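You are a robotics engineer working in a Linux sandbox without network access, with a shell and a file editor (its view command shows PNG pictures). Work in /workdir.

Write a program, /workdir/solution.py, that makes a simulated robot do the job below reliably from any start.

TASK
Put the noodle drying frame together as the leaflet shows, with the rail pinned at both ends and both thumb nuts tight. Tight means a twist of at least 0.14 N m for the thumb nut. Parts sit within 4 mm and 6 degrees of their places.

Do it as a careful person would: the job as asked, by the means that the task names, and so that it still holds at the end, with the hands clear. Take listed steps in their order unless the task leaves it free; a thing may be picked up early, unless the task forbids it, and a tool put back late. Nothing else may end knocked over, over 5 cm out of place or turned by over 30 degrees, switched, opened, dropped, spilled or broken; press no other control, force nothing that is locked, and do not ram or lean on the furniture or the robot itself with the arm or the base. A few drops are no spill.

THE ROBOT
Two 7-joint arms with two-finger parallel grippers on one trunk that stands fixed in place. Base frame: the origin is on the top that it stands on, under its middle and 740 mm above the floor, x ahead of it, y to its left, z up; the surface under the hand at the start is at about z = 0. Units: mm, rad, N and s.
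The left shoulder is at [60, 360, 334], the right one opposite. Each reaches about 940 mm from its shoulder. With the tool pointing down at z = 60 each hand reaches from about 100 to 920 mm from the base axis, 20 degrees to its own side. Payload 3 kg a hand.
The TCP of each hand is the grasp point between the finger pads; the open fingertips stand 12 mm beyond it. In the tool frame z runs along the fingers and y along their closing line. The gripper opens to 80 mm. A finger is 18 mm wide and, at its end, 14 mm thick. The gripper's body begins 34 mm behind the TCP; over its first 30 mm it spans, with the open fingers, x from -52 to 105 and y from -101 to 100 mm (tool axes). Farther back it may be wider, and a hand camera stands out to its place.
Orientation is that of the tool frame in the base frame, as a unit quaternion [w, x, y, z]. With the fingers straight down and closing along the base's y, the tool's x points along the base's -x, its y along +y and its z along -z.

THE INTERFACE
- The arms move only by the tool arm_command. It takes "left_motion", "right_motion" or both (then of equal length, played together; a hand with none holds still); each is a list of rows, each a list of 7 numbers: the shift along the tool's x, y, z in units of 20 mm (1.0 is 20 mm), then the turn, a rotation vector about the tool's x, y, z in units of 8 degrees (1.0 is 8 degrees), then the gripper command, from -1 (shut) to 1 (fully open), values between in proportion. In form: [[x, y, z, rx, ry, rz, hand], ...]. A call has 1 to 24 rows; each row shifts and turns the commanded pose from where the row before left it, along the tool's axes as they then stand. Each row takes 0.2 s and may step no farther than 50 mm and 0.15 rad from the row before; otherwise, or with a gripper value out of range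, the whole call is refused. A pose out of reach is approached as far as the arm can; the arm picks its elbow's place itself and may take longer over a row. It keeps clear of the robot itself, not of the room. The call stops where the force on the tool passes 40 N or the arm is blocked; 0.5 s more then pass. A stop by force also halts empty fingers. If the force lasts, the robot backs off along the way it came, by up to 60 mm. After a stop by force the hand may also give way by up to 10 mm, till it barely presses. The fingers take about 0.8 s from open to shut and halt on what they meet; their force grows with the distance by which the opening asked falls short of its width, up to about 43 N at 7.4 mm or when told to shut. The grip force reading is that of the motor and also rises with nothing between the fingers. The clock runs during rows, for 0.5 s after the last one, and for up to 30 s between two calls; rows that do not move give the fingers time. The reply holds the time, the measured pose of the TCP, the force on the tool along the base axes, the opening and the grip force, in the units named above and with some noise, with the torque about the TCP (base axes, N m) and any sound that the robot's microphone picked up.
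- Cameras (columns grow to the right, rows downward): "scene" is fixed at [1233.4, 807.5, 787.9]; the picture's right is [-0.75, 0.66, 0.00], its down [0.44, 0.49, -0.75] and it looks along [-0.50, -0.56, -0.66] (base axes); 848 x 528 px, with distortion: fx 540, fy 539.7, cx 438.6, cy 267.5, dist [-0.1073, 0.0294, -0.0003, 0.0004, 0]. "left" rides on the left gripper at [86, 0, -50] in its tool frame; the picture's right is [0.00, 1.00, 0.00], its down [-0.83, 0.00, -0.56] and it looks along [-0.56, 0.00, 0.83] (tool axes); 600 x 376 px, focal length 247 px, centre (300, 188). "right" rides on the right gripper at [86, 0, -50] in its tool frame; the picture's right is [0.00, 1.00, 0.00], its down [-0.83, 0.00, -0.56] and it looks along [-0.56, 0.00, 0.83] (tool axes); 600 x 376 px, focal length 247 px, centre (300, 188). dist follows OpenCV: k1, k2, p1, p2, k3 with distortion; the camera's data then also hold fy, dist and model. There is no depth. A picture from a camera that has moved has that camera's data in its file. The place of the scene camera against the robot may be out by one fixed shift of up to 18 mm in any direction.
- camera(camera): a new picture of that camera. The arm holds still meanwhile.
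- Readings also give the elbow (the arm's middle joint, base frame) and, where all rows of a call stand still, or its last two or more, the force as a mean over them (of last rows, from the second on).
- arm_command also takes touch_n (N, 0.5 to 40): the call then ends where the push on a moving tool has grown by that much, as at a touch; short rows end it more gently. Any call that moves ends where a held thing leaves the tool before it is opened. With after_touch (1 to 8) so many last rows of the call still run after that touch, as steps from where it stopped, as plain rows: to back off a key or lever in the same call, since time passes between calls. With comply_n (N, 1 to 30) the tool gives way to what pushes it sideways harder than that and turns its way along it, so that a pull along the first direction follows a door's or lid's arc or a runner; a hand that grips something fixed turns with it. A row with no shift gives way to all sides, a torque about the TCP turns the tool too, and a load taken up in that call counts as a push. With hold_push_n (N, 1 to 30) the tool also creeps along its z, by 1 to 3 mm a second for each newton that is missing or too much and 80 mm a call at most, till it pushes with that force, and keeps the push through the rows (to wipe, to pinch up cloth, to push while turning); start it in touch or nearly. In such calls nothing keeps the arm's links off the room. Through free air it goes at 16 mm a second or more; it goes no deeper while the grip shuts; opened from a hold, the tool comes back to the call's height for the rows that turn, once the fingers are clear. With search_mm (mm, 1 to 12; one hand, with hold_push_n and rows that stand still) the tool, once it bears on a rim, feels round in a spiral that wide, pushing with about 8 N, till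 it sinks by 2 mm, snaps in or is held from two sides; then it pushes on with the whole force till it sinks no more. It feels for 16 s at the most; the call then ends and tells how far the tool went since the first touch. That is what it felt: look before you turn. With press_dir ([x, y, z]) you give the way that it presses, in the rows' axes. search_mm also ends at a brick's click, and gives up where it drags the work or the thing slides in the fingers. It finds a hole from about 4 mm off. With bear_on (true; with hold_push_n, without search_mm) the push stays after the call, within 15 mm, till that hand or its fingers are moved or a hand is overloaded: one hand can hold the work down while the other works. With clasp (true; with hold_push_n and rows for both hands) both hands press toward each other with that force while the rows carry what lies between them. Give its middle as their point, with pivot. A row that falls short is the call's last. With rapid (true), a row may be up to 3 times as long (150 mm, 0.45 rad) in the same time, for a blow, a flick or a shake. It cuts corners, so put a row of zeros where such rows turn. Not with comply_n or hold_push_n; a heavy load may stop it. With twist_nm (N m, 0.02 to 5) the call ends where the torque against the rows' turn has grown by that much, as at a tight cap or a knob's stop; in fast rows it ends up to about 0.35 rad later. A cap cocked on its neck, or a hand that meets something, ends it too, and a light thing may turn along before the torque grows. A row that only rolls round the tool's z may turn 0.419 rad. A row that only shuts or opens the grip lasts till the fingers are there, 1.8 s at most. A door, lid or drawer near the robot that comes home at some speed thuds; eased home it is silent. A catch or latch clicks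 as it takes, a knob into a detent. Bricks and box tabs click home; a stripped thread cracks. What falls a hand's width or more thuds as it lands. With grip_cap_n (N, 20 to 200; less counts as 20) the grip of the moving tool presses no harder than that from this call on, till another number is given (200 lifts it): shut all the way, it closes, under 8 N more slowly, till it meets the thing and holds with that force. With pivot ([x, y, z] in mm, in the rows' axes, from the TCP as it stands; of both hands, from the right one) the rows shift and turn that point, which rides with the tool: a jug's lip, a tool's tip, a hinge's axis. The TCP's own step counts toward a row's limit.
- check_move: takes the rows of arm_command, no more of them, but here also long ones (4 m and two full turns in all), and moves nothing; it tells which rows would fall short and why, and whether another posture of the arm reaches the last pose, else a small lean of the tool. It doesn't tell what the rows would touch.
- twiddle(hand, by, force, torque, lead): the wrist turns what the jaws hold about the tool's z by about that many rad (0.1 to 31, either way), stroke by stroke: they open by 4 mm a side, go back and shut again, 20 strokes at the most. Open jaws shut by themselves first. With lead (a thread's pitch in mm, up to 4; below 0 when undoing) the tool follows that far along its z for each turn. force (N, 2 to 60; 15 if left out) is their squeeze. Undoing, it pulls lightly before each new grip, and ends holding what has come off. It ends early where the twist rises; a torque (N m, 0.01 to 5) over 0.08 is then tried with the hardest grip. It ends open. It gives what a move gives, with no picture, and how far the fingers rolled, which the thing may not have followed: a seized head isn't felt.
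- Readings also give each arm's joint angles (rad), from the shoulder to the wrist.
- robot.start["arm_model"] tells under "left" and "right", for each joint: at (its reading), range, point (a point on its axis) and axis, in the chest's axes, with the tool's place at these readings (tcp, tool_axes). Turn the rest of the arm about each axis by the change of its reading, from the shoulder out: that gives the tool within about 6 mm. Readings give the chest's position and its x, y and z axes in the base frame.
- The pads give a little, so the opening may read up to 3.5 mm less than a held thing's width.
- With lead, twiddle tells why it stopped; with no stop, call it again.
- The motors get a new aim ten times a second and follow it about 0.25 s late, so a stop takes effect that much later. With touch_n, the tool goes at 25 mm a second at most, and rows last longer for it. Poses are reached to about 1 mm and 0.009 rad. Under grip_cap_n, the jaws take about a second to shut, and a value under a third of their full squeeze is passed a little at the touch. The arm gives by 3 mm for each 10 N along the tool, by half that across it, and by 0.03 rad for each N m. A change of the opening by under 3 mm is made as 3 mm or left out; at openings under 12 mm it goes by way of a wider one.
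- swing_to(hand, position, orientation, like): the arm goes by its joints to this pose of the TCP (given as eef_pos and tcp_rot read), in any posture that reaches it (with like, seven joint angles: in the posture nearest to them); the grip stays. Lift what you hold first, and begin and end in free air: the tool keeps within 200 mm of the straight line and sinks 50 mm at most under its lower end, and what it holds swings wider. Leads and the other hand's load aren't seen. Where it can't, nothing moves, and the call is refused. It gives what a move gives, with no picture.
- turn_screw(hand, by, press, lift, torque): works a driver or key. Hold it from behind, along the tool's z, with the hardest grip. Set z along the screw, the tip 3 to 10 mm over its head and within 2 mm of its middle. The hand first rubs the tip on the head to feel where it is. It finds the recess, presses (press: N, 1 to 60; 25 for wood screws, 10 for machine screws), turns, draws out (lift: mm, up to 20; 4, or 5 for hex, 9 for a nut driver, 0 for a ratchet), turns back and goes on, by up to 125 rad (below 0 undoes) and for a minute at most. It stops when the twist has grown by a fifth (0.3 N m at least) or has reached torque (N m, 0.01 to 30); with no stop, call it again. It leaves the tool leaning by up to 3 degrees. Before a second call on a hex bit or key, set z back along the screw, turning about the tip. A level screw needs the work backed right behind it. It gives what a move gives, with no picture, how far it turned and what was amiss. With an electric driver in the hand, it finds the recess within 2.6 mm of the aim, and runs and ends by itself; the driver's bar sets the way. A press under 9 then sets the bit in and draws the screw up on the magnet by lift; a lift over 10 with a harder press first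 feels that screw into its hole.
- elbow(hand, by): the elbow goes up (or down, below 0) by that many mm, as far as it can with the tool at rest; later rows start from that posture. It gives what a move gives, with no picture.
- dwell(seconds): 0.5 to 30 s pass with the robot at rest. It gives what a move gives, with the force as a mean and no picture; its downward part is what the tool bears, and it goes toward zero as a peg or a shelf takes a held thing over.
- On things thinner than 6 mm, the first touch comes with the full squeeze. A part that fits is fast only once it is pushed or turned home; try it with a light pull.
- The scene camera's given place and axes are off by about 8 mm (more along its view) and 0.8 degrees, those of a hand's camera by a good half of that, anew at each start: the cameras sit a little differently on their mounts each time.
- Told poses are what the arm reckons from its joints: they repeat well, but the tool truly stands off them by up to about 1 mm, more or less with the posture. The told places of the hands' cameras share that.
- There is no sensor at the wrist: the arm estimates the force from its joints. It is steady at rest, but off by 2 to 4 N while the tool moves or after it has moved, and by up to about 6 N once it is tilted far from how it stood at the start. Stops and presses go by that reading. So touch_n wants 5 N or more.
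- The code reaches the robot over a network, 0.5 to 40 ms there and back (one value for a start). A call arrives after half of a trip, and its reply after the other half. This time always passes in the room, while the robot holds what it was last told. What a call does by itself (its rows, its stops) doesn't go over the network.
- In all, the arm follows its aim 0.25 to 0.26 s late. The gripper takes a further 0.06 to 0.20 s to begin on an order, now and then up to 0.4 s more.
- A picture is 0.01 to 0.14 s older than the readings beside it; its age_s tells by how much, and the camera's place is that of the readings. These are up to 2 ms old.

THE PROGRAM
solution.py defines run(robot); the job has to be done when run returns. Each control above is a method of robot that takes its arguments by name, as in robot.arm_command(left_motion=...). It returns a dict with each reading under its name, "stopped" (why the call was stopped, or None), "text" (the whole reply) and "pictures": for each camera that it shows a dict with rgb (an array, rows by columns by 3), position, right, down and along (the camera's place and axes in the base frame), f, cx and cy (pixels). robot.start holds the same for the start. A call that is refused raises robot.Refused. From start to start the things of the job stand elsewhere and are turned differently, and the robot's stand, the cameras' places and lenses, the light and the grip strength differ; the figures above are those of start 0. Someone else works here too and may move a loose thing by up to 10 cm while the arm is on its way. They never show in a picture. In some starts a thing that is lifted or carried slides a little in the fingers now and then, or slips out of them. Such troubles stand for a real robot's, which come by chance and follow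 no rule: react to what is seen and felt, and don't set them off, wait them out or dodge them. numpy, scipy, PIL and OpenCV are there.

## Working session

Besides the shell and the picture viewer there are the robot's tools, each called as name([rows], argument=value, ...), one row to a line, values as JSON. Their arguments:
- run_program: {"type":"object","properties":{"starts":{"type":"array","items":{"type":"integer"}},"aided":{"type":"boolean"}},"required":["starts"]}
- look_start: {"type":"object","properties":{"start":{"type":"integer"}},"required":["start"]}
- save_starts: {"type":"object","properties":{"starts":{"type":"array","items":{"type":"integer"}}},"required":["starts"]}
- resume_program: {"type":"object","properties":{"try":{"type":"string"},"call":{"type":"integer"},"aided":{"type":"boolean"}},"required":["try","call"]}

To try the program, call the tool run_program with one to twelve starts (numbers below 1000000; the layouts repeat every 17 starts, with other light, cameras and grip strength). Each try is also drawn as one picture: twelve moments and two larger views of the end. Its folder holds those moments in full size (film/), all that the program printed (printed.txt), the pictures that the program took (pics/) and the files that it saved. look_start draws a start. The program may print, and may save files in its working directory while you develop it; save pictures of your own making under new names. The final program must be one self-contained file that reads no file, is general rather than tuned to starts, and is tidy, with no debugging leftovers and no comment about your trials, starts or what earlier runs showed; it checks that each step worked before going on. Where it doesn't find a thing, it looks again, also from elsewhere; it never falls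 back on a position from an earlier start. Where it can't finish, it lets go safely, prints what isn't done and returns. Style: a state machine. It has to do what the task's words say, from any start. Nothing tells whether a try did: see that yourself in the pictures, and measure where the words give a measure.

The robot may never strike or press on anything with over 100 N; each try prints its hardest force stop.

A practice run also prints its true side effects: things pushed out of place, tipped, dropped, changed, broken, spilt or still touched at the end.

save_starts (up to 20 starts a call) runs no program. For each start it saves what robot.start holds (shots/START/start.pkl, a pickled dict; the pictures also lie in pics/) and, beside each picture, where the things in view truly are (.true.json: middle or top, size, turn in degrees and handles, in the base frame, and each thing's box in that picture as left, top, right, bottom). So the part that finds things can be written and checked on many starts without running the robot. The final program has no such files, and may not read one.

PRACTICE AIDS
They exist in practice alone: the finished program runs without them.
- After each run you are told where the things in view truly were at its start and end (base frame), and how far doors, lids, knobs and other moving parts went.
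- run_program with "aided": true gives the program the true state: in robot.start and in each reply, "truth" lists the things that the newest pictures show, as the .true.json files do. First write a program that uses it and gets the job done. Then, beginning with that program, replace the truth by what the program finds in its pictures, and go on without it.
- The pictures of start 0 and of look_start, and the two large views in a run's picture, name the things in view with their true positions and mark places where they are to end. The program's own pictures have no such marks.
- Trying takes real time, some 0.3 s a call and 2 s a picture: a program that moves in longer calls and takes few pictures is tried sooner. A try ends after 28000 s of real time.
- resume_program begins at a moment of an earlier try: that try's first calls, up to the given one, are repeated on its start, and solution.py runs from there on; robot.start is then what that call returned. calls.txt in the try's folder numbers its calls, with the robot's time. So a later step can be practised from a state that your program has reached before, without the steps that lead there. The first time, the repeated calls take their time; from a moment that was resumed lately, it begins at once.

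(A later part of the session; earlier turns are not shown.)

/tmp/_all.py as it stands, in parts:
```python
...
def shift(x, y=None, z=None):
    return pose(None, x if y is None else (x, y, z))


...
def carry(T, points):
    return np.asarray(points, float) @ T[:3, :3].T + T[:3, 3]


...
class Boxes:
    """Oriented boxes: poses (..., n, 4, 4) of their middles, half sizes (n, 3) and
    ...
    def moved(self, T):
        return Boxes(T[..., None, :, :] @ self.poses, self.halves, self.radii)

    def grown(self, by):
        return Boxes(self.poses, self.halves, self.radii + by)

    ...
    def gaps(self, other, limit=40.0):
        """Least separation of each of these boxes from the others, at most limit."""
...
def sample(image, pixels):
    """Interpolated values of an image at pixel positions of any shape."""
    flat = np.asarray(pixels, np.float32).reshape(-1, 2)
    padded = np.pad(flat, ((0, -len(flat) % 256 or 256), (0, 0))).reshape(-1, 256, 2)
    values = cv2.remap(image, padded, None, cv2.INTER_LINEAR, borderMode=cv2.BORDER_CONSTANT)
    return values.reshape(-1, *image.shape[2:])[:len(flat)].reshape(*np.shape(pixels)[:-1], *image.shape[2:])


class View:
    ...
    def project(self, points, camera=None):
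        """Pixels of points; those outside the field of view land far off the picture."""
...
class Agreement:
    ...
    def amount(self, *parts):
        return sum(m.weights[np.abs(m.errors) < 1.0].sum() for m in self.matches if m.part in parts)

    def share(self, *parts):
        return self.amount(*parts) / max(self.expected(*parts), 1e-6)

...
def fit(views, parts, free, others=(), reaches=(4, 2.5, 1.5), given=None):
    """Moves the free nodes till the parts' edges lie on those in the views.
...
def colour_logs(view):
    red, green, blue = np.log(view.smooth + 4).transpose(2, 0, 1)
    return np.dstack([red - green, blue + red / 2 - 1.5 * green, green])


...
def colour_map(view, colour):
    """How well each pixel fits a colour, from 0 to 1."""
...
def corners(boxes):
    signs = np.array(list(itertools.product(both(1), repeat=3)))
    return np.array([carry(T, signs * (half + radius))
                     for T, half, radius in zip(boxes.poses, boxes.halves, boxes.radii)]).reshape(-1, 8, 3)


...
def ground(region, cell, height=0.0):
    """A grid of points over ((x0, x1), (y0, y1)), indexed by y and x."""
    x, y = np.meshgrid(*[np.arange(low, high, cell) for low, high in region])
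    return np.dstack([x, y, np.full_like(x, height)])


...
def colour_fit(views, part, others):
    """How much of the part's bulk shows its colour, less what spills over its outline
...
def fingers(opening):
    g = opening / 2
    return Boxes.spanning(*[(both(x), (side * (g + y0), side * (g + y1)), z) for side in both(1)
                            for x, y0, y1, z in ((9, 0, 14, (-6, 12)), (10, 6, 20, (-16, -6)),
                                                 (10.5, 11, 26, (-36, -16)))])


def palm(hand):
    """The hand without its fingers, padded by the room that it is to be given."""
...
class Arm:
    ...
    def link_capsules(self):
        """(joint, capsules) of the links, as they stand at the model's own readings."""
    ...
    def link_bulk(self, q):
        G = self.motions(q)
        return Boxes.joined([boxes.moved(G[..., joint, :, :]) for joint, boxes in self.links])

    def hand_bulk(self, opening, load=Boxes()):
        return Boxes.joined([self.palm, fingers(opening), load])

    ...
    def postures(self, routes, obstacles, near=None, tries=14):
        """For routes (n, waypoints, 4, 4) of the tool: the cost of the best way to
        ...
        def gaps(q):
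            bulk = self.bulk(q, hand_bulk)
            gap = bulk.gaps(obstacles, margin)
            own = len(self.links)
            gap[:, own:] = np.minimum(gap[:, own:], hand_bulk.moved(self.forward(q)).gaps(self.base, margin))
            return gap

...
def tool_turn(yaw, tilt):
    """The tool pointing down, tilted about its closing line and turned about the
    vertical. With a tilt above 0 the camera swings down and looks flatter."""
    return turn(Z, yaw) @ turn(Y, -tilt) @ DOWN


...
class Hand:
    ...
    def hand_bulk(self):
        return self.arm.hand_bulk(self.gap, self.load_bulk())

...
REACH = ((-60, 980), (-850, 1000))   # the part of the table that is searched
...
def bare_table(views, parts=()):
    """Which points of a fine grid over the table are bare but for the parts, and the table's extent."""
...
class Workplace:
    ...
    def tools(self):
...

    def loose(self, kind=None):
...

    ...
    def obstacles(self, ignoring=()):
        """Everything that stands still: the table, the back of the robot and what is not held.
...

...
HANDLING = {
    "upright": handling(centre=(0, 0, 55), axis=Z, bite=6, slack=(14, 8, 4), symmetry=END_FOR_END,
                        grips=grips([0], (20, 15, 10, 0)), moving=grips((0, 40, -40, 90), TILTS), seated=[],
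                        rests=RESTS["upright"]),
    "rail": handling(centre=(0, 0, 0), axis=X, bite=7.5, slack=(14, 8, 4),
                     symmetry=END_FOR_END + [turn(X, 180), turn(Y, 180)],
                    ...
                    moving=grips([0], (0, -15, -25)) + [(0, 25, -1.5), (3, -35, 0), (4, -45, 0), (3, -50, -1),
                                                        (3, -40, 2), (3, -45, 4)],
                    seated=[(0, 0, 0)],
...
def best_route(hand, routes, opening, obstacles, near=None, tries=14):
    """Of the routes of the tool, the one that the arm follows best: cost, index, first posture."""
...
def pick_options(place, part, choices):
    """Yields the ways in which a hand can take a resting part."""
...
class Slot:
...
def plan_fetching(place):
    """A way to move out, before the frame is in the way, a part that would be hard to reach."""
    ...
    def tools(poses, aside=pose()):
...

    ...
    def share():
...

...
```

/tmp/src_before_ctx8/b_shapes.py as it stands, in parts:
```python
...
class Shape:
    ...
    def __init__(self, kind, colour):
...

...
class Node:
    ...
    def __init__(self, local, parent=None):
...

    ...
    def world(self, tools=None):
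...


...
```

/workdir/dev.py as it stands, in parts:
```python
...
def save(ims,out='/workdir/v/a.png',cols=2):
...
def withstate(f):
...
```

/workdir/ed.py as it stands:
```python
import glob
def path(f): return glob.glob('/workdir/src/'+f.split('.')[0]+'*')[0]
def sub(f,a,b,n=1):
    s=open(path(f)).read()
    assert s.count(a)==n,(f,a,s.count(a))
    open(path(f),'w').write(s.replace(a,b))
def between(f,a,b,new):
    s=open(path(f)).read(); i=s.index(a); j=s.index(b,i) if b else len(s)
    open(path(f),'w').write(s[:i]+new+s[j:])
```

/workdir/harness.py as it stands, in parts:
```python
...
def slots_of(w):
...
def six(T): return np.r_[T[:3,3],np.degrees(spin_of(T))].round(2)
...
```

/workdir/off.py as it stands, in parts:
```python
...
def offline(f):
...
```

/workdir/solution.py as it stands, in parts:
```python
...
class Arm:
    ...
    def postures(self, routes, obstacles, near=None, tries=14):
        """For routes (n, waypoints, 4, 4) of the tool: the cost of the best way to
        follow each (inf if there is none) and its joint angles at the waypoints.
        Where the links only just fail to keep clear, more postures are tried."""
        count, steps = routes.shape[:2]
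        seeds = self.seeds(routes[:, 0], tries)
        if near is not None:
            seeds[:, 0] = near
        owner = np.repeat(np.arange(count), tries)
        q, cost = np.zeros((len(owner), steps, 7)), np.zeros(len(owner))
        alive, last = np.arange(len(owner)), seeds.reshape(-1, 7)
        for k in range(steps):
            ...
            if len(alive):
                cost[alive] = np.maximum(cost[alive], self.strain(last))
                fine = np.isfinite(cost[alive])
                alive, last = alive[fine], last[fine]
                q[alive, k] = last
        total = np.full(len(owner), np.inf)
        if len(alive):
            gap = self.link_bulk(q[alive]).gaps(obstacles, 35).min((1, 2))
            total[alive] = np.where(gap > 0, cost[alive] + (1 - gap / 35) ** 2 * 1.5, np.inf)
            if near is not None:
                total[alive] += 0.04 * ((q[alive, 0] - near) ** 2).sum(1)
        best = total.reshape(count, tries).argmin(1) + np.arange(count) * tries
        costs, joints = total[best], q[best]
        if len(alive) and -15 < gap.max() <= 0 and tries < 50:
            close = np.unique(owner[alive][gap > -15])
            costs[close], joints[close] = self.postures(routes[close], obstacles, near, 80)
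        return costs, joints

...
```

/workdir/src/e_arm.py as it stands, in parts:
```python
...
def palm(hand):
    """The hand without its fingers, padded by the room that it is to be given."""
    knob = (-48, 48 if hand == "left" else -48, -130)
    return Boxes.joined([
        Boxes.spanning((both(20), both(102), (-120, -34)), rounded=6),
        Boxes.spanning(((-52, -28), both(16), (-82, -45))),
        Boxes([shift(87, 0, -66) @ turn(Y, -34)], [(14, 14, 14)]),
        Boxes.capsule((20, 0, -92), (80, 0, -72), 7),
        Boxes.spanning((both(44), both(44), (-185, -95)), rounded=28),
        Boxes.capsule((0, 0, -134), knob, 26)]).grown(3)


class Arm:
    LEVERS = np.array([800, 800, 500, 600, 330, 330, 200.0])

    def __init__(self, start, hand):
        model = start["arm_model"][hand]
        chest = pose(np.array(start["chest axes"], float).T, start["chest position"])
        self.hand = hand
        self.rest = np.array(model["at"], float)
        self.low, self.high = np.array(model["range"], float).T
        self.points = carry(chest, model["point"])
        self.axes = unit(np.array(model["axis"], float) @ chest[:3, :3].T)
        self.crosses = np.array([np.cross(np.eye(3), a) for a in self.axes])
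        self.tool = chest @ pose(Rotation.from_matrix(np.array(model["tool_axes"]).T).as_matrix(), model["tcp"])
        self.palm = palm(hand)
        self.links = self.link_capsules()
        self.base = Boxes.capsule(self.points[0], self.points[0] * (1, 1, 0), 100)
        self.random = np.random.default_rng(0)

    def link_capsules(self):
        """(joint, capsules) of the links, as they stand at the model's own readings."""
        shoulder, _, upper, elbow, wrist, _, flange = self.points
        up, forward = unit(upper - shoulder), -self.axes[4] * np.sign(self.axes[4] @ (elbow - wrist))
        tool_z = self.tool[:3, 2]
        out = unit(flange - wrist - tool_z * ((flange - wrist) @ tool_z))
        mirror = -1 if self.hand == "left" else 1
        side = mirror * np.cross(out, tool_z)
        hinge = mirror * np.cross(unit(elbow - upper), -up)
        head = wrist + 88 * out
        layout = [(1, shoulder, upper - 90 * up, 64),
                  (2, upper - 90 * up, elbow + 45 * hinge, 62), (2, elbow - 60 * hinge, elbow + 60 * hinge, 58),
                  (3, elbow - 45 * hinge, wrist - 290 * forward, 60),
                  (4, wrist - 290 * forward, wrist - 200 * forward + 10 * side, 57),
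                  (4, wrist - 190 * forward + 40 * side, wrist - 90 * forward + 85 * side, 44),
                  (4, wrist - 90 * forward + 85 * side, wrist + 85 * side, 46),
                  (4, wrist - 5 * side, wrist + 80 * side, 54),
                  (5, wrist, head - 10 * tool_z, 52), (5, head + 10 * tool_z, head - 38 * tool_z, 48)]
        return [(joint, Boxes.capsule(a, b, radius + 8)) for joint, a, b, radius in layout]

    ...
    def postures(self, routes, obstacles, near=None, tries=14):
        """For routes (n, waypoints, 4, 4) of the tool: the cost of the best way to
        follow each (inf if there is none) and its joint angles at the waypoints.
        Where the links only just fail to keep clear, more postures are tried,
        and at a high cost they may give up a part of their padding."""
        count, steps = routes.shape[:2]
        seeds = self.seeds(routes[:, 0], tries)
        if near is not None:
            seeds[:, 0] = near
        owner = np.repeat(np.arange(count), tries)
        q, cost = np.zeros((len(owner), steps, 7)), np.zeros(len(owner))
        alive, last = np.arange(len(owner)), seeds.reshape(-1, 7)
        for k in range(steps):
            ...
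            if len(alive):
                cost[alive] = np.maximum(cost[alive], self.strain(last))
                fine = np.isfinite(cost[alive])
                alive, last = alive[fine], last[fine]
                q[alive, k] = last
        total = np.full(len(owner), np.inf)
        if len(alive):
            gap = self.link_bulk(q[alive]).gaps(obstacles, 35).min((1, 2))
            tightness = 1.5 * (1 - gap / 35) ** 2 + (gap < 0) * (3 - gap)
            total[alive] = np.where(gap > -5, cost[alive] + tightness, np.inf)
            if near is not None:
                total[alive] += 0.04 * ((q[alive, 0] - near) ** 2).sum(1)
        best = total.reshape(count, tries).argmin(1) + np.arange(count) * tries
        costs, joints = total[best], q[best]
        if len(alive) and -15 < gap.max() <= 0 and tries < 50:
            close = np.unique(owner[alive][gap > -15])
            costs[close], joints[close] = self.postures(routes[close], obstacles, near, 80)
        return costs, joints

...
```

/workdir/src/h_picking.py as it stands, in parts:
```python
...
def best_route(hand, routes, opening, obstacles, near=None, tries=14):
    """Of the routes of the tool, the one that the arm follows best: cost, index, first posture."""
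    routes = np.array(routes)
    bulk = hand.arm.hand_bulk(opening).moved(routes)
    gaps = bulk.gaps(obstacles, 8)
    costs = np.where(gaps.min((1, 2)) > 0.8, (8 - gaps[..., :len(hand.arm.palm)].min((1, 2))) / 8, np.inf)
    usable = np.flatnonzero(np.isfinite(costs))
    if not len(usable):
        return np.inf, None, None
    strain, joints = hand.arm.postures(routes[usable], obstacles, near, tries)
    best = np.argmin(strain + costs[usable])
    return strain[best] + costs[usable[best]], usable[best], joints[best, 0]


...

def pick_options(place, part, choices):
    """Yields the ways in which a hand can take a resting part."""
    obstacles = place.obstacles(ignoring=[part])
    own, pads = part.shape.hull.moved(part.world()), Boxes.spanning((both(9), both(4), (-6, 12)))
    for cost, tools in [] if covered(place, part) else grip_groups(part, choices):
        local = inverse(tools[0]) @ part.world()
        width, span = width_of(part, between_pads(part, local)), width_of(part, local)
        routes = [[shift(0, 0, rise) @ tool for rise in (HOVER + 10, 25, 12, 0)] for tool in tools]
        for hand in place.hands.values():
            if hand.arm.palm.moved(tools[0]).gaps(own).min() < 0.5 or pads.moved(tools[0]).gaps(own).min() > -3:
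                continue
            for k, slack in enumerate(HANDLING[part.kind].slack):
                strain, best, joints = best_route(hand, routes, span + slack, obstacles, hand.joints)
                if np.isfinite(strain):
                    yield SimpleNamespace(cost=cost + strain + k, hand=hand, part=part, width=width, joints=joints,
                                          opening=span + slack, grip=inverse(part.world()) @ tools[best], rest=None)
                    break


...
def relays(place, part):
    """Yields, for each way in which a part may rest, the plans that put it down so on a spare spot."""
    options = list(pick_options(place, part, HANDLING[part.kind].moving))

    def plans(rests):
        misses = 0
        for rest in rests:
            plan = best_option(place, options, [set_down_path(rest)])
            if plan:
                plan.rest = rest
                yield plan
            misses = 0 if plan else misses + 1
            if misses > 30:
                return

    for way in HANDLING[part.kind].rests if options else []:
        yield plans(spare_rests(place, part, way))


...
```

```bash
cd /workdir && cat src/f_hands.py && grep -n "best_route(" src/*.py | cut -c1-150
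```

```text
# ----------------------------------------------------------------------------
# The hands: readings and moves
# ----------------------------------------------------------------------------

LEG = np.array([0.4, 0.4, 0.5, 0.5, 0.55, 0.55, 0.85])     # rad: longer swings stray from their planned way


class Trouble(Exception):
    """A step did not work out."""


class NoRoom(Trouble):
    """An arm has no way to where it is wanted."""


def tool_turn(yaw, tilt):
    """The tool pointing down, tilted about its closing line and turned about the
    vertical. With a tilt above 0 the camera swings down and looks flatter."""
    return turn(Z, yaw) @ turn(Y, -tilt) @ DOWN


def between(waypoints, step, degrees):
    """Poses that lead through the waypoints by steps no larger than these."""
    poses = [waypoints[0]]
    for a, b in zip(waypoints, waypoints[1:]):
        distance, angle = apart(a, b)
        count = max(1, int(np.ceil(max(distance / step, angle / degrees))))
        poses += [blend(a, b, (k + 1) / count) for k in range(count)]
    return poses


class Hand:
    def __init__(self, robot, name, report):
        self.robot, self.name, self.report = robot, name, report
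        self.arm = Arm(robot.start, name)
        self.read(robot.start)
        self.aim = self.pose                # the commanded pose
        self.opening = self.gap             # the commanded opening
        self.told_mount = inverse(self.pose) @ camera_pose(robot.start["pictures"][name])
        self.mount = Node(self.told_mount, name)
        self.side = 1 if name == "left" else -1
        self.load, self.held_width, self.parked = None, 0.0, False

    def read(self, reply):
        def reading(key):
            return np.array(reply[f"{self.name}_{key}"], float)

        self.pose = pose(Rotation.from_quat(np.roll(reading("tcp_rot"), -1)).as_matrix(), reading("eef_pos"))
        self.joints, self.force, self.moment = reading("joint angles"), reading("ft_force"), reading("moment")
        self.gap = float(np.clip(reading("finger_gap"), 0, OPEN))

    def call(self, control, **arguments):
        reply = getattr(self.robot, control)(**arguments)
        self.report(reply)
        distance, angle = apart(self.aim, self.pose)
        if reply["stopped"] or distance > 6 or angle > 3:
            self.aim = self.pose
        if self.load and self.gap < self.held_width - 6.5:
            raise Trouble(f"the {self.load.kind} has slipped out of the fingers")
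        return reply

    def load_bulk(self):
        return self.load.shape.hull.moved(self.load.local) if self.load else Boxes()

    def hand_bulk(self):
        return self.arm.hand_bulk(self.gap, self.load_bulk())

    def bulk(self):
        return self.arm.bulk(self.joints, self.hand_bulk())

    def glide(self, *targets, step=30.0, rest=0, **options):
        """Straight moves of the tool through the targets; tells why they stopped, if they did."""
        poses = between([self.aim, *targets], step, min(step / 5 + 1, 7.5))
        poses += poses[-1:] * rest
        for first in range(0, len(poses) - 1, 24):
            chunk = poses[first:first + 25]
            moves = [inverse(a) @ b for a, b in zip(chunk, chunk[1:])]
            rows = [np.r_[m[:3, 3] / 20, np.degrees(spin_of(m)) / 8, self.opening / 40 - 1].tolist() for m in moves]
            self.aim = chunk[-1]
            stopped = self.call("arm_command", **{f"{self.name}_motion": rows}, **options)["stopped"]
            if stopped or self.aim is not chunk[-1]:
                return stopped or "the arm fell short"
        return None

    def set_fingers(self, opening):
        self.opening = float(np.clip(opening, 0, OPEN))
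        self.glide(self.aim, rest=1)

    def open(self):
        if self.opening < OPEN - 1:
            self.set_fingers(OPEN)

    def swing(self, joints, target=None):
        """One short move by the joints, made in halves where it is refused."""
        before, self.aim = self.aim, self.arm.forward(joints) if target is None else target
        orientation = np.roll(Rotation.from_matrix(self.aim[:3, :3]).as_quat(), 1)
        try:
            stopped = self.call("swing_to", hand=self.name, position=self.aim[:3, 3].tolist(),
                                orientation=orientation.tolist(), like=np.asarray(joints).tolist())["stopped"]
        except self.robot.Refused as refusal:
            self.aim = before
            if np.abs(joints - self.joints).max() < 0.15:
                raise Trouble(f"the {self.name} arm would not swing: {refusal}") from None
            self.swing((self.joints + joints) / 2)
            return self.swing(joints, target)
        if stopped:
            raise Trouble(f"the {self.name} arm did not get there: {stopped}")

    def follow(self, path, target):
        """Swings through joint waypoints to a pose; gives up where the arm takes another posture."""
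        legs = [q for a, b in zip(path, path[1:]) for q in np.linspace(a, b, int(max(abs(b - a) / LEG)) + 2)[1:]]
        for joints in legs[:-1]:
            self.swing(joints)
            if np.abs(self.joints - joints).max() > 0.15:
                return False
        self.swing(legs[-1], target)
        return np.abs(self.joints - legs[-1]).max() < 0.4
src/h_picking.py:94:def best_route(hand, routes, opening, obstacles, near=None, tries=14):
src/h_picking.py:133:                strain, best, joints = best_route(hand, routes, span + slack, obstacles, hand.joints)
src/h_picking.py:146:            cost = option.cost + best_route(option.hand, routes, option.width + 5, place.obstacles([option.part]))[0]
src/h_picking.py:256:    cost, best, joints = best_route(hand, routes, hand.gap + 5, place.obstacles_for(hand), hand.joints, 40)
src/i_joining.py:275:        plan.cost += best_route(plan.hand, [route], plan.opening, place.obstacles([part]), plan.joints)[0]
```

```bash
cd /workdir && cat > e_.py <<'E'
from ed import *
sub('e_','''            tightness = 1.5 * (1 - gap / 35) ** 2 + (gap < 0) * (3 - gap)
            total[alive] = np.where(gap > -5, cost[alive] + tightness, np.inf)
''','''            total[alive] = np.where(gap > 0, cost[alive] + (1 - gap / 35) ** 2 * 1.5, np.inf)
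''')
sub('e_','''        Where the links only just fail to keep clear, more postures are tried,
        and at a high cost they may give up a part of their padding."""''','''        Where the links only just fail to keep clear, more postures are tried."""''')
sub('e_','''    """The hand without its fingers, padded by the room that it is to be given."""''','''    """The hand without its fingers."""''')
sub('e_','''knob, 26)]).grown(3)''','''knob, 26)])''')
sub('e_','''class Arm:
    LEVERS''','''class Arm:
    """An arm whose links and palm are padded by the room that they are to be given."""

    LEVERS''')
sub('e_','def __init__(self, start, hand):','def __init__(self, start, hand, link_room=8.0, palm_room=3.0):')
sub('e_','''        self.palm = palm(hand)
        self.links = self.link_capsules()''','''        self.palm = palm(hand).grown(palm_room)
        self.links = self.link_capsules(link_room)''')
sub('e_','def link_capsules(self):','def link_capsules(self, room):')
sub('e_','radius + 8))','radius + room))')
sub('f_','''        self.arm = Arm(robot.start, name)
''','''        self.arm = Arm(robot.start, name)
        self.slim_arm = Arm(robot.start, name, link_room=1.5, palm_room=0.7)
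''')
sub('h_','def best_route(hand, routes,','def best_route(arm, routes,')
sub('h_','bulk = hand.arm.hand_bulk(opening).moved(routes)','bulk = arm.hand_bulk(opening).moved(routes)')
sub('h_','gaps[..., :len(hand.arm.palm)]','gaps[..., :len(arm.palm)]')
sub('h_','hand.arm.postures(routes[usable]','arm.postures(routes[usable]')
sub('h_','''def pick_options(place, part, choices):
    """Yields the ways in which a hand can take a resting part."""''','''def pick_options(place, part, choices, narrowly=False):
    """Yields the ways in which a hand can take a resting part, if need be with little room to spare."""''')
sub('h_','''            if hand.arm.palm.moved(tools[0]).gaps(own).min() < 0.5 or pads''','''            arm = hand.slim_arm if narrowly else hand.arm
            if hand.arm.palm.moved(tools[0]).gaps(own).min() < 0.5 or pads''')
sub('h_','best_route(hand, routes, span + slack','best_route(arm, routes, span + slack')
sub('h_','''            cost = option.cost + best_route(option.hand, routes, option.width + 5, place.obstacles([option.part]))[0]
''','''            obstacles = place.obstacles([option.part])
            cost = option.cost + best_route(option.hand.arm, routes, option.width + 5, obstacles)[0]
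''')
sub('h_','best_route(hand, routes, hand.gap + 5','best_route(hand.arm, routes, hand.gap + 5')
sub('i_','best_route(plan.hand, [route]','best_route(plan.hand.arm, [route]')
sub('h_','''    options = list(pick_options(place, part, HANDLING[part.kind].moving))
''','''    choices = HANDLING[part.kind].moving
    options = list(pick_options(place, part, choices)) or list(pick_options(place, part, choices, narrowly=True))
''')
E
python3 e_.py && grep -n -B1 -A14 "def nut_shape" src/b_shapes.py; cat > t_.py <<'E'
from off import *
import dev; dev.six=six
for r in sys.argv[1:]:
    w=offline(f'/workdir/runs/{r}/ck_00.pkl'); slots=slots_of(w); w.moved=[]
    b=w.bare_table.astype(np.uint8); points=ground(REACH,4)
    for box in (box for part in w.loose() if part.kind!='rod' for box in corners(part.shape.hull.grown(10).moved(part.local))):
        cv2.fillConvexPoly(b, cv2.convexHull(((box - points[0, 0])[:, :2] / 4).astype(np.int32)), 1)
    w.bare_table=b>0
    print(r,[(p.kind,p.local[:2,3].round().tolist()) for p in w.loose('nut')])
    for k in range(4):
        t=time.time(); plan=plan_fetching(w)
        if not plan: print('  none',round(time.time()-t)); break
        h=plan.hand; obst=w.obstacles([plan.part]); tool=plan.part.world()@plan.grip
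        route=np.array([[shift(0,0,z)@tool for z in (55,25,12,0)]])
        c,q=h.slim_arm.postures(route,obst,plan.joints,14)
        g=h.arm.link_bulk(q[0]).gaps(obst,35).min(1).round(1)
        park=h.arm.postures(np.array([[shift(330,h.side*720,380)@tool_turn(0,0)]]),Boxes())[1][0,0]
        path=h.arm.path(park,plan.joints,h.arm.hand_bulk(80),w.obstacles())
        print('  ',plan.part.kind,h.name,round(plan.cost,1),plan.part.local[:2,3].round(),'>',plan.rest[:2,3].round(),six(plan.grip),'links',g,'palm',h.arm.palm.moved(tool).gaps(obst).min().round(1),'path',path and len(path),round(time.time()-t),'s',flush=True)
        plan.part.local=plan.rest; w.moved.append(plan.part)
E
(python3 t_.py 033_start30 032_start13 > /tmp/o1 2>&1 &) ; python3 t_.py 033_start47 027_start13 > /tmp/o2 2>&1; sleep 20; cat /tmp/o1 /tmp/o2
```

```text
200-
201:def nut_shape():
202-    s = Shape("nut", "brass")
203-    s.lathe([(0, 0), (7, 0), (7, 5.5), (12.5, 5.5), (12.5, NUT_TOP - 1), (11.5, NUT_TOP), (0, NUT_TOP)])
204-    s.ring(shift(0, 0, NUT_TOP - 0.8), 3.1, (0, 1), (0, 1))
205-    s.hull = Boxes.spanning((both(12), both(12), (0, NUT_TOP)))
206-    return s
207-
208-
209-def rod_shape():
210-    s = Shape("rod", "pale")
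211-    s.lathe([(0, -150), (ROD_RADIUS, -150), (ROD_RADIUS, 150), (0, 150)], turn(Y, 90))
212-    s.hull = Boxes.spanning((both(150), both(ROD_RADIUS), both(ROD_RADIUS)))
213-    return s
214-
215-
033_start30 [('nut', [893.0, 73.0]), ('nut', [854.0, -29.0])]
FETCH nut inf False
   nut left 8.4 [893.  73.] > [516. 410.] [ -2.82   1.03  20.98 160.56 -28.31  58.44] links [35.  18.7  6.5 -6. ] palm 3.5 path 2 23 s
FETCH nut inf True
   nut right 2.4 [854. -29.] > [ 624. -418.] [  -2.95   -0.52   18.99 -168.22  -14.72  -53.04] links [35. 35. 35. 32.] palm 4.4 path 2 17 s
  none 15
032_start13 [('nut', [854.0, -28.0]), ('nut', [893.0, 73.0])]
FETCH nut inf True
   nut right 2.4 [854. -28.] > [ 624. -418.] [  -2.82   -1.03   18.99 -163.66  -28.86  -51.6 ] links [35. 35. 35. 35.] palm 3.7 path 2 16 s
FETCH nut inf False
   nut left 8.7 [893.  73.] > [516. 410.] [ -2.82   1.03  20.98 160.56 -28.31  58.44] links [35.  18.9  7.2 -4.6] palm 3.5 path 2 17 s
  none 16
033_start47 [('nut', [854.0, -29.0]), ('nut', [893.0, 72.0])]
FETCH nut inf True
   nut right 2.4 [854. -29.] > [ 624. -418.] [ -3.     0.    18.99 171.67   0.    54.13] links [35.  35.  35.  30.8] palm 6.0 path 2 18 s
FETCH nut inf False
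   nut left 8.8 [893.  72.] > [444. 626.] [ -2.6    1.5   20.98 154.77 -41.47  56.33] links [35.  20.5  8.3 -4.2] palm 3.5 path 2 21 s
  none 14
027_start13 [('nut', [854.0, -28.0]), ('nut', [893.0, 73.0])]
FETCH nut inf True
   nut right 2.4 [854. -28.] > [ 624. -418.] [  -2.82   -1.03   18.99 -163.66  -28.86  -51.6 ] links [35. 35. 35. 35.] palm 3.7 path 2 16 s
FETCH nut inf False
   nut left 8.7 [893.  73.] > [516. 410.] [ -2.82   1.03  20.98 160.56 -28.31  58.44] links [35.  19.3  7.5 -4.2] palm 3.5 path 2 17 s
  none 16
```

```bash
cd /workdir && python3 - <<'E'
import sys; sys.path.insert(0,'.')
from ed import *
sub('h_','(3, -40, 2), (3, -45, 4)],','(3, -40, 2), (3, -45, 4), (3, -40, 5)],')
E
for r in 34 37 41 44 45 46 36 42 26; do echo == $r; grep -nE -B0 "^( = v|LOOSE|GONE|TROUBLE|SEEK|PLAN)" runs/033_start$r/log.txt | grep -B3 -A0 -E "LOOSE|GONE|TROUBLE" | cut -c1-150 | grep -v "^--" | head -24; done; cat dev.py | head -60
```

```text
== 34
141:PLAN rail right 2.99 [749.67 126.76   9.99] [-120.     -0.      6.87    0.    160.      0.02] [ 516. -418.   10.] cpu 82.6
177:LOOSE rail [ 516. -418.   10.    0.    0.    0.] [ 518.   -416.     10.      0.      0.     -0.75]
178:LOOSE rod [ 610.69 -347.37   16.02    0.01   -0.    166.96] [ 606.69 -343.37   16.02    0.01   -0.    166.96]
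179:GONE rail [ 516.78 -417.02    9.99   -0.      0.     -0.37]
315:PLAN rail right 0.43 [ 515.85 -415.93   10.02] [140.     0.     7.18 175.73  -0.   -38.96] False cpu 134.1
327:LOOSE rod [ 619.65 -308.43   16.02    0.01   -0.    167.  ] [ 617.65 -302.43   16.02    0.01   -0.    165.47]
329:LOOSE rail [ 516.81 -416.19    9.42   -0.      0.01   -0.35] [ 518.81 -416.19    9.42   -0.      0.01   -0.35]
330:GONE rod [ 620.44 -304.19   16.02    0.01   -0.    166.69]
331:GONE rail [ 518.56 -416.22    9.41   -0.      0.01   -0.32]
332:TROUBLE something has been moved
365:SEEK 518.5599187633176 -416.2150091621442 [('rail', [516.32, -415.51, 9.99, -0.0, -0.0, -0.27], 0.77), ('rod', [620.51, -304.35, 15.99, -0.0, 0.0,
366:PLAN rail right 0.36 [ 516.32 -415.51    9.99] [ 140.     -0.      7.19 -175.73   -0.     38.96] False cpu 151.8
376:LOOSE rail [ 517.46 -417.25    9.34    0.      0.02   -0.34] [ 517.46 -417.25    9.34    0.      0.02   -0.34]
377:GONE rail [ 517.52 -417.24    9.33    0.      0.02   -0.34]
378:TROUBLE something has been moved
412:SEEK 517.5184559738378 -417.24441159239154 [('rod', [620.51, -304.35, 15.99, -0.0, 0.0, 166.96], 0.78), ('rail', [516.03, -415.77, 10.01, -0.0, -0
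413:PLAN rail right 0.37 [ 516.03 -415.77   10.01] [ 140.     -0.      7.18 -175.73   -0.     38.96] False cpu 161.1
423:LOOSE rail [ 517.01 -416.95    9.62    0.     -0.     -0.4 ] [ 517.01 -416.95    9.62    0.     -0.     -0.4 ]
424:GONE rail [ 516.09 -416.93    9.61    0.      0.     -0.39]
425:TROUBLE something has been moved
461:SEEK 516.0893166930061 -416.9347561868606 [('rod', [620.51, -304.35, 15.99, -0.0, 0.0, 166.96], 0.78), ('rail', [516.16, -415.61, 10.01, -0.0, -0.
462:PLAN rail right 0.38 [ 516.16 -415.61   10.01] [ 140.     -0.      7.18 -175.73   -0.     38.96] False cpu 170.7
472:LOOSE rail [ 516.39 -416.65    9.22    0.      0.02   -0.31] [ 516.39 -416.65    9.22    0.      0.02   -0.31]
473:GONE rail [ 515.93 -416.63    9.21    0.      0.02   -0.31]
== 37
562:PLAN arm left 0.16 [735.46 646.08   0.  ] [  0.     0.    15.   127.28 127.28  -0.  ] False cpu 100.8
571:LOOSE arm [738.66 646.01  -0.03   0.     0.   153.48] [742.66 652.01  -0.03   0.     0.   151.38]
572:GONE arm [741.96 652.2   -0.03   0.     0.   152.08]
573:TROUBLE something has been moved
== 41
77:PLAN nut left 0.41 [832.55 179.17  -0.  ] [   0.      0.     17.92 -173.26  -30.55  -22.81] [552. 770.   0.] cpu 38.9
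87:LOOSE nut [834.55 183.17  -0.     0.    -0.    -0.  ] [832.55 179.17  -0.     0.    -0.    -0.  ]
88:GONE nut [829.58 178.78  -0.     0.    -0.     0.  ]
89:TROUBLE something has been moved
1091:PLAN rod right 0.75 [ 669.58 -178.76   16.03] [ -0.     0.     9.42  -0.   164.99  -0.  ] False cpu 223.5
1103:LOOSE rod [ 658.28 -217.12   16.04   -0.01    0.    163.51] [ 658.28 -213.12   16.04   -0.01    0.    163.51]
== 44
146:PLAN upright left 2.39 [748.35 467.15   8.01] [  -8.41   -0.     55.   -142.8    -0.03 -109.56] False cpu 85.9
154:LOOSE upright [ 788.79  559.04    8.    126.22    2.33 -126.23] [ 782.49  567.7     8.    124.7     5.5  -124.71]
156:GONE upright [ 780.31  567.01    8.    124.9     5.1  -124.91]
157:TROUBLE something has been moved
334:PLAN rail right 1.49 [740.71 249.2    9.93] [-140.     -0.      7.26    0.    155.      0.02] False cpu 153.8
484:TROUBLE the fingers missed the rail
== 45
165:PLAN upright left 0.2 [731.82 303.48   8.  ] [  -8.85   -0.     55.   -147.44   -0.02 -103.24] False cpu 130.0
175:LOOSE arm [753.42 457.89  -0.04   0.     0.    91.08] [757.42 453.89  -0.04   0.     0.    94.24]
176:GONE arm [756.98 454.67  -0.04   0.     0.    92.63]
177:TROUBLE something has been moved
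== 46
101:PLAN upright left 0.34 [782.55 383.5    8.04] [  -8.81   -0.     55.   -147.44   -0.02 -103.24] False cpu 74.0
114:TROUBLE the upright has slipped out of the fingers
231:PLAN rail right 2.56 [711.53 151.83   9.95] [-140.     -0.      6.91    0.    160.      0.02] False cpu 124.9
255:TROUBLE the rail cannot be brought to its place as it is held
286:TROUBLE the rail cannot be brought to its place as it is held
== 36
== 42
76:PLAN nut left 1.19 [861.02 168.45  -0.  ] [ -0.    -0.    17.18  53.38 146.67 -11.83] [372. 734.   0.] cpu 43.4
84:LOOSE pin [833.23 236.17  29.    -0.    -0.     0.44] [833.23 238.17  29.    -0.    -0.     0.44]
== 26
import glob,os,pickle,json,sys
LOG=sys.stdout
_src=''.join(open(f).read()+'\n\n' for f in sorted(glob.glob('/workdir/src/*.py')))
open('/tmp/_all.py','w').write(_src)
exec(compile(_src,'/tmp/_all.py','exec'))
np.set_printoptions(precision=2,suppress=True,linewidth=170)
def pk(f): return pickle.load(open(f,'rb'))['pic']
def load(i): return pickle.load(open(f'/workdir/shots/{i}/start.pkl','rb'))
def truth(i):
    d={}
    for c in ('scene','left','right'):
        for t in json.load(open(f'/workdir/shots/{i}/pics/000_{c}.true.json'))['things']:
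            d[(t['name'],tuple(t['centre']))]=t
    return [d[k] for k in sorted(d)]
def draw(view,parts,sc=2,crop=None):
    im=cv2.resize(view.rgb,None,fx=sc,fy=sc,interpolation=cv2.INTER_CUBIC)
    for p in parts:
        m=view.match(p,parts,1.5)
        px=view.project(carry(p.world(view.tools),m.points))
        for q,e in zip(px,m.errors):
            cv2.circle(im,tuple(int(round(x)) for x in (q+.5)*sc-.5),1,(0,255,0) if abs(e)<.5 else (255,255,0) if abs(e)<1 else (255,0,255),-1)
    if crop: im=im[crop[1]*sc:crop[3]*sc,crop[0]*sc:crop[2]*sc]
    return im
def save(ims,out='/workdir/v/a.png',cols=2):
    h=max(i.shape[0] for i in ims); w=max(i.shape[1] for i in ims)
    ims=[np.pad(i,((0,h-i.shape[0]+2),(0,w-i.shape[1]+2),(0,0))) for i in ims]
    while len(ims)%cols: ims.append(ims[0]*0)
    cv2.imwrite(out,np.vstack([np.hstack(ims[k:k+cols]) for k in range(0,len(ims),cols)])[...,::-1])
def face(view,T,o,eu,ev,u0,u1,v0,v1,s=10,grid=5):
    us=(np.arange(u0*s,u1*s)+0.)/s; vs=np.arange(v0*s,v1*s)/s
    V,U=np.meshgrid(vs,us,indexing='ij')
    P=carry(T,np.array(o,float)+U[...,None]*np.array(eu,float)+V[...,None]*np.array(ev,float))
    im=cv2.remap(view.rgb,view.project(P).astype('f4'),None,cv2.INTER_CUBIC)
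    ov=im.copy(); gu=range(int(np.ceil(u0/grid))*grid,int(u1),grid); gv=range(int(np.ceil(v0/grid))*grid,int(v1),grid)
    for u in gu: ov[:,int((u-u0)*s)]=(0,255,255)
    for v in gv: ov[int((v-v0)*s)]=(0,255,255)
    im=cv2.addWeighted(im,.7,ov,.3,0)
    for u in gu: cv2.putText(im,str(u),(int((u-u0)*s)+1,10),0,.35,(255,255,255),1)
    for v in gv: cv2.putText(im,str(v),(0,int((v-v0)*s)-1),0,.35,(255,255,255),1)
    return im
def kept(f,mounts=None):
    d=pickle.load(open(f,'rb')); mounts={} if mounts is None else mounts
    m=mounts.setdefault(d['owner'],Node(d['mount'],d['owner']))
    v=View(dict(rgb=d['rgb'],f=d['focal'][0],fy=d['focal'][1],cx=d['centre'][0]+.5,cy=d['centre'][1]+.5,dist=d['dist']),m,{k:Node(T) for k,T in d['tools'].items()},Boxes(*d['bulk']))
    v.name=os.path.basename(f)[:-4]; v.extra=d; return v
def fitin(im,w=540):
    return cv2.resize(im,(w,int(w*im.shape[0]/im.shape[1])),interpolation=cv2.INTER_AREA)
def stateparts(s):
    P=[Part(k,T) for k,T,_,_ in s['parts']]
    for p,(_,_,par,ex) in zip(P,s['parts']): p.parent=P[par] if isinstance(par,int) else par
    return P
def withstate(f):
    v=kept(f); s=v.extra['state']; v.table_colour=s['colours'].get(v.mount.parent or 'scene'); return v,stateparts(s)
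```

```bash
cd /workdir && for r in 37 41 44 45; do echo == $r; grep -E "^(SEEK)" runs/033_start$r/log.txt | cut -c1-230; done; sed -n '165,180p;320,333p' runs/033_start34/log.txt | cut -c1-140; echo; sed -n '462,500p' runs/033_start44/log.txt | cut -c1-200;  echo; sed -n '231,290p' runs/033_start46/log.txt | grep -v "swing\|SWING" | cut -c1-200
```

```text
== 37
SEEK 741.9562070949662 652.1972375238369 [('nut', [588.0, -526.0, 0.0, 0.0, 0.0, 0.0], 0.94), ('arm', [735.17, 704.52, -0.0, -0.0, -0.0, 152.38], 0.96)] []
== 41
SEEK 829.5765727142343 178.78007048058635 [('nut', [790.15, 114.74, 0.0, -0.0, -0.0, -0.0], 0.98), ('nut', [831.15, 86.53, -0.0, 0.0, 0.0, 0.0], 0.97)] []
== 44
SEEK 780.3053495235409 567.0149563064784 [('nut', [480.0, 734.0, 0.0, 0.0, 0.0, 0.0], 0.98), ('upright', [720.06, 571.25, 8.02, 125.91, 2.98, -125.91], 0.96)] []
== 45
SEEK 756.9767977186112 454.6743996470022 [('nut', [588.0, 554.0, 0.0, 0.0, 0.0, 0.0], 0.98), ('arm', [693.34, 480.81, 0.01, -0.0, -0.0, 92.01], 0.97)] []
#108 camera right
   = v024r
  grip rail 0.53 40
#109 t=217.0 arm_c r [636.6, -418.0, 17.9] F[1.4, -0.5, 1.4] gap 19.6 {'touch_n': 7, 'rows': 14} STOP the force on the tool changed by a
#110 t=218.1 arm_c r [636.6, -418.0, 17.8] F[1.9, -0.4, 0.5] gap 31.6 {'rows': 2} 
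#111 t=219.6 arm_c r [650.3, -418.0, 55.3] F[2.8, 1.9, -0.7] gap 31.6 {'rows': 5} 
#112 t=220.9 arm_c r [650.3, -418.2, 55.3] F[2.8, 1.8, -0.7] gap 80.1 {'rows': 2} 
#113 camera right
   = v025r
#114 camera scene
   = v026s
  hole right 1 [0. 0. 1.] 108 0.09
LOOSE rail [ 516. -418.   10.    0.    0.    0.] [ 518.   -416.     10.      0.      0.     -0.75]
LOOSE rod [ 610.69 -347.37   16.02    0.01   -0.    166.96] [ 606.69 -343.37   16.02    0.01   -0.    166.96]
GONE rail [ 516.78 -417.02    9.99   -0.      0.     -0.37]
STATE choose
#191 t=367.2 swing r [473.8, -677.7, 306.6] F[-0.3, -0.6, 0.1] gap 80.1 {'dq': 0.059} 
#192 t=369.6 swing r [591.8, -572.4, 191.4] F[-0.4, -0.2, 0.2] gap 80.1 {'dq': 0.019} 
#193 t=372.1 swing r [656.3, -416.3, 72.3] F[-1.0, -0.7, -0.8] gap 80.1 {'dq': 0.012} 
#194 camera right
   = v047r
#195 camera scene
   = v048s
LOOSE rod [ 619.65 -308.43   16.02    0.01   -0.    167.  ] [ 617.65 -302.43   16.02    0.01   -0.    165.47]
  hole right 1 [0. 0. 1.] 118 0.1
LOOSE rail [ 516.81 -416.19    9.42   -0.      0.01   -0.35] [ 518.81 -416.19    9.42   -0.      0.01   -0.35]
GONE rod [ 620.44 -304.19   16.02    0.01   -0.    166.69]
GONE rail [ 518.56 -416.22    9.41   -0.      0.01   -0.32]
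TROUBLE something has been moved
STATE recover

  look tip [118.39   0.08  -0.21] w1 [2.21 0.62] inhand [-117.86   -0.14   62.12    0.1  -155.12    0.22] plank [641.75 272.66   0.08   0.01  -0.03  92.57]
#263 t=436.0 arm_c r [647.0, 117.3, 105.5] F[-1.8, 2.9, -2.3] gap 20.1 {'rows': 3} 
#264 t=437.2 arm_c r [646.1, 117.9, 105.4] F[-2.5, 3.0, -1.1] gap 34.0 {'rows': 2} 
#265 t=438.7 arm_c r [646.9, 101.6, 141.3] F[-1.9, 2.0, -1.5] gap 34.0 {'rows': 5} 
STATE choose
CHECKPOINT 03 call 265 cpu 159.5
STATE settle
#266 t=440.3 swing l [471.8, 524.2, 215.6] F[2.5, -2.4, 0.0] gap 79.9 {'dq': 0.003} 
#267 t=442.4 swing l [405.4, 624.7, 278.5] F[-0.2, -1.7, 0.4] gap 79.9 {'dq': 0.018} 
#268 t=443.8 swing l [330.5, 720.2, 380.2] F[1.1, -1.1, 0.1] gap 79.9 {'dq': 0.015} 
#269 t=445.1 arm_c r [647.1, 101.4, 141.5] F[-1.7, 2.4, -0.9] gap 79.9 {'rows': 2} 
#270 t=446.0 swing r [649.6, 93.9, 160.1] F[-2.4, 4.2, -2.6] gap 79.9 {'dq': 0.02} 
#271 camera right
   = v085r
#272 camera scene
   = v086s
  fit plank 0.98/209 upright 0.96/143,0.88/54 rail 0.83/111
REACH rail right 0.13 [-23.41   0.37  -0.07] [-157.     -0.      7.18    0.    155.02    0.01]
#273 t=447.8 arm_c r [648.5, 91.9, 149.6] F[-2.1, 2.4, -0.9] gap 33.7 {'rows': 4} 
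#274 t=450.5 arm_c r [648.6, 92.3, 104.5] F[0.4, 2.1, -1.2] gap 33.7 {'touch_n': 15, 'rows': 11} 
#275 t=451.9 arm_c r [648.6, 92.2, 104.5] F[0.4, 2.1, -1.1] gap 0.0 {'rows': 2} 
#276 t=453.2 arm_c r [648.6, 92.2, 104.5] F[0.4, 2.2, -1.1] gap 34.0 {'rows': 2} 
TROUBLE the fingers missed the rail
STATE recover
#277 t=454.8 dwell r [648.6, 92.2, 104.5] F[0.4, 2.1, -1.2] gap 34.0 {'seconds': 1} 
#278 t=457.1 arm_c r [649.1, 75.5, 140.5] F[1.3, 4.1, 0.3] gap 34.0 {'touch_n': 20, 'rows': 5} 
STATE inspect
#279 t=458.1 swing r [711.4, -15.6, 137.6] F[-0.7, 3.9, 1.0] gap 34.0 {'dq': 0.047} 
#280 t=459.7 swing r [679.5, 10.5, 211.9] F[-0.2, 3.8, 0.9] gap 34.0 {'dq': 0.015} 
#281 t=461.3 swing r [638.2, 27.4, 286.8] F[1.1, 3.8, 0.3] gap 34.0 {'dq': 0.005} 
#282 t=462.6 swing r [602.0, 117.7, 352.2] F[-1.9, 0.7, -2.8] gap 34.0 {'dq': 0.012} 
#283 t=464.1 arm_c r [601.8, 118.0, 352.0] F[-1.9, 0.5, -2.3] gap 79.9 {'rows': 2} 
#284 camera right
   = v087r
#285 t=465.7 swing r [612.3, 88.5, 397.6] F[-0.9, 3.2, -0.4] gap 79.9 {'dq': 0.007} 
#286 t=467.1 swing r [626.3, 49.4, 447.2] F[0.2, 2.2, -2.3] gap 79.9 {'dq': 0.024} 
#287 t=468.9 swing r [632.6, 136.6, 422.2] F[-0.8, 2.5, 0.4] gap 79.9 {'dq': 0.008} 
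#288 t=470.7 swing r [611.1, 235.2, 395.3] F[-0.2, 2.1, 0.2] gap 79.9 {'dq': 0.003} 
#289 t=472.6 swing r [554.5, 340.6, 369.8] F[-0.7, 1.5, 1.1] gap 79.9 {'dq': 0.012} 

PLAN rail right 2.56 [711.53 151.83   9.95] [-140.     -0.      6.91    0.    160.      0.02] False cpu 124.9
STATE pick
#145 camera right
   = v037r
#146 camera scene
   = v038s
  hole right -1 [0. 0. 1.] 130 0.03
#147 t=279.6 arm_c r [730.8, 13.5, 62.6] F[2.1, 1.1, -1.9] gap 34.0 {'rows': 4} 
#148 t=282.4 arm_c r [731.4, 13.5, 17.2] F[0.6, 1.3, -0.2] gap 34.0 {'touch_n': 15, 'rows': 11} 
#149 t=283.7 arm_c r [731.4, 13.5, 17.3] F[0.4, 1.5, 0.0] gap 20.0 {'rows': 2} 
#150 t=285.1 arm_c r [730.6, 13.1, 72.1] F[2.9, 2.4, -2.9] gap 20.0 {'rows': 4} 
STATE join
#151 camera right
   = v039r
SLID [-128.46   -0.32   54.95    0.17 -159.7    -0.03] [-125.6    -0.36   53.59    0.1  -159.55   -0.04] 0.6652308975773941 0.8839774559499533
TROUBLE the rail cannot be brought to its place as it is held
STATE recover
#152 t=286.8 dwell r [730.9, 13.2, 72.5] F[2.3, 1.4, -2.4] gap 20.0 {'seconds': 1} 
STATE inspect
#156 camera right
   = v040r
#163 camera left
   = v041l
#164 camera scene
   = v042s
  fit plank 0.99/251 upright 0.90/203,0.87/180
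  inspect upright [-0.04  0.02  0.04  0.06 -0.17  0.13] 0.87 157 [0.94 0.99]
  inspect upright [ 0.11 -0.13 -0.1   0.04  0.26 -0.11] 0.9 183 [0.95 0.98]
STATE choose
STATE join
#167 camera right
   = v043r
  grip rail 0.84 63
TROUBLE the rail cannot be brought to its place as it is held
STATE recover
#168 t=306.3 dwell r [329.8, -718.1, 379.7] F[0.2, 2.1, -2.0] gap 20.0 {'seconds': 1} 
STATE inspect
```

```bash
cd /workdir && sed -n '335,530p' runs/033_start44/log.txt | grep -E "look tip|SLID|grip rail|inspect|REACH|seated|SHIFTED|ASTRAY|STATE" | cut -c1-200; cat > t_.py <<'E'
from off import *
import dev; dev.six=six
def both_(run,n):
    out=[]
    for k in n:
        f=glob.glob(f'/workdir/runs/{run}/v{k:03d}?.pkl')[0]; out.append(withstate(f))
    return [v for v,_ in out],out[0][1]
for n in ((25,26),(47,48)):
    views,parts=both_('033_start34',n)
    for p in parts:
        if p.kind in('rail','rod') and p.parent is None:
            b=p.local
            r=fit(views,[p],{p:(2,2,.3,.1,.1,1.5)},parts)
            print(n,p.kind,p.local[:2,3].round(),'share %.2f amount %.0f'%(r.share(p),r.amount(p)),'close',np.round(colour_fit(views[:1],p,parts),2),'scene',np.round(colour_fit(views[1:],p,parts),2),'both',np.round(colour_fit(views,p,parts),2))
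    rail=[p for p in parts if p.kind=='rail'][0]; v=views[0]
    pts=carry(rail.local,np.outer(np.linspace(-140,140,8),X)+10*Z); logs=colour_logs(v)-v.table_colour
    print(sample(logs,v.project(pts)).round(2).tolist())
    print(sample(logs,v.project(pts-(0,35,20))).round(2).tolist())
save([views[0].rgb,np.dstack([(colour_map(views[0],'brown')*255).astype(np.uint8)]*3)])
E
python3 t_.py
```

```text
STATE pick
STATE join
SLID [-124.4    -0.33   65.08   -0.03 -155.27   -0.06] [-117.47   -0.17   65.61    0.09 -153.88   -0.03] 0.35474782862445364 0.6529209621993127
  grip rail 0.9 149
  look tip [-160.6     1.09    5.83] w1 [0.97 6.92] inhand [-118.94   -0.27   62.45    0.19 -155.18   -0.04] plank [641.79 272.45   0.71  -0.02   0.03  92.53]
  grip rail 0.93 164
  look tip [-145.56   -0.4     0.97] w1 [-0.47  1.07] inhand [-118.62   -0.33   62.19    0.21 -155.21   -0.01] plank [641.99 272.33   1.    -0.02   0.03  92.51]
  grip rail 0.9 158
  look tip [-131.36    0.05    0.54] w1 [0.   0.59] inhand [-118.39   -0.41   62.05    0.24 -155.22    0.02] plank [642.02 272.3    1.05  -0.02   0.03  92.52]
  grip rail 0.91 154
  look tip [-113.46   -0.24    0.47] w1 [-0.24  0.46] inhand [-118.26   -0.55   62.03    0.32 -155.2     0.05] plank [641.92 272.39   0.87  -0.02   0.02  92.53]
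  grip rail 0.84 136
  look tip [-70.91   0.1   -0.03] w1 [ 0.15 -0.17] inhand [-118.21   -0.31   61.79    0.21 -155.28    0.11] plank [641.89 272.33   0.81  -0.01   0.01  92.5 ]
  grip rail 0.86 145
  look tip [-21.     0.49   0.12] w1 [0.53 0.16] inhand [-118.07   -0.05   61.9     0.07 -155.21    0.17] plank [641.78 272.48   0.43  -0.     0.    92.54]
  grip rail 0.81 141
  look tip [34.9   1.34 -0.16] w1 [ 1.55 -0.16] inhand [-118.26   -0.03   61.89    0.06 -155.25    0.18] plank [641.69 272.57   0.2    0.01  -0.01  92.54]
  grip rail 0.85 157
  look tip [87.2   0.99  1.66] w1 [2.22 0.43] inhand [-118.13    0.11   61.96   -0.01 -155.22    0.25] plank [641.68 272.82  -0.25   0.01  -0.02  92.58]
  grip rail 0.87 152
  look tip [101.    -0.43   0.01] w1 [1.89 0.41] inhand [-117.92   -0.2    62.04    0.13 -155.16    0.24] plank [641.54 272.77  -0.1    0.    -0.02  92.56]
  grip rail 0.91 153
  look tip [118.39   0.08  -0.21] w1 [2.21 0.62] inhand [-117.86   -0.14   62.12    0.1  -155.12    0.22] plank [641.75 272.66   0.08   0.01  -0.03  92.57]
STATE choose
STATE settle
REACH rail right 0.13 [-23.41   0.37  -0.07] [-157.     -0.      7.18    0.    155.02    0.01]
STATE recover
STATE inspect
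  inspect rail [-14.84   0.18  -0.17  -0.25   0.02  -0.2 ] 0.96 236 [0.99 0.86]
  inspect upright [-0.19 -0.08 -0.02 -0.   -0.01  0.41] 0.91 157 [0.9  0.86]
  inspect upright [ 0.5   0.1  -0.05  0.05  0.27  0.26] 0.93 169 [0.95 0.89]
ASTRAY rail [-14.84   0.18  -0.17]
STATE choose
STATE settle
REACH rail right 0.88 [-16.53   0.24  -0.17] [-157.     -0.03    7.18    0.08  154.98    0.34]
(25, 26) rod [ 658. -142.] share 0.94 amount 75 close [0. 0.] scene [0.98 1.  ] both [0.98 1.  ]
(25, 26) rod [ 649. -183.] share 0.91 amount 80 close [0. 0.] scene [0.99 1.  ] both [0.99 1.  ]
(25, 26) rod [ 630. -265.] share 0.74 amount 101 close [0.39 0.52] scene [0.99 0.89] both [0.77 0.89]
(25, 26) rod [ 639. -224.] share 0.93 amount 114 close [0.19 0.26] scene [0.98 1.  ] both [0.81 1.  ]
(25, 26) rod [ 620. -309.] share 0.44 amount 57 close [0.35 0.47] scene [0.99 0.45] both [0.64 0.47]
(25, 26) rod [ 607. -344.] share 0.81 amount 111 close [0.65 0.45] scene [0.95 0.32] both [0.78 0.45]Traceback (most recent call last):
  File "/workdir/t_.py", line 15, in <module>
    rail=[p for p in parts if p.kind=='rail'][0]; v=views[0]
         ~~~~~~~~~~~~~~~~~~~~~~~~~~~~~~~~~~~~^^^
IndexError: list index out of range
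```

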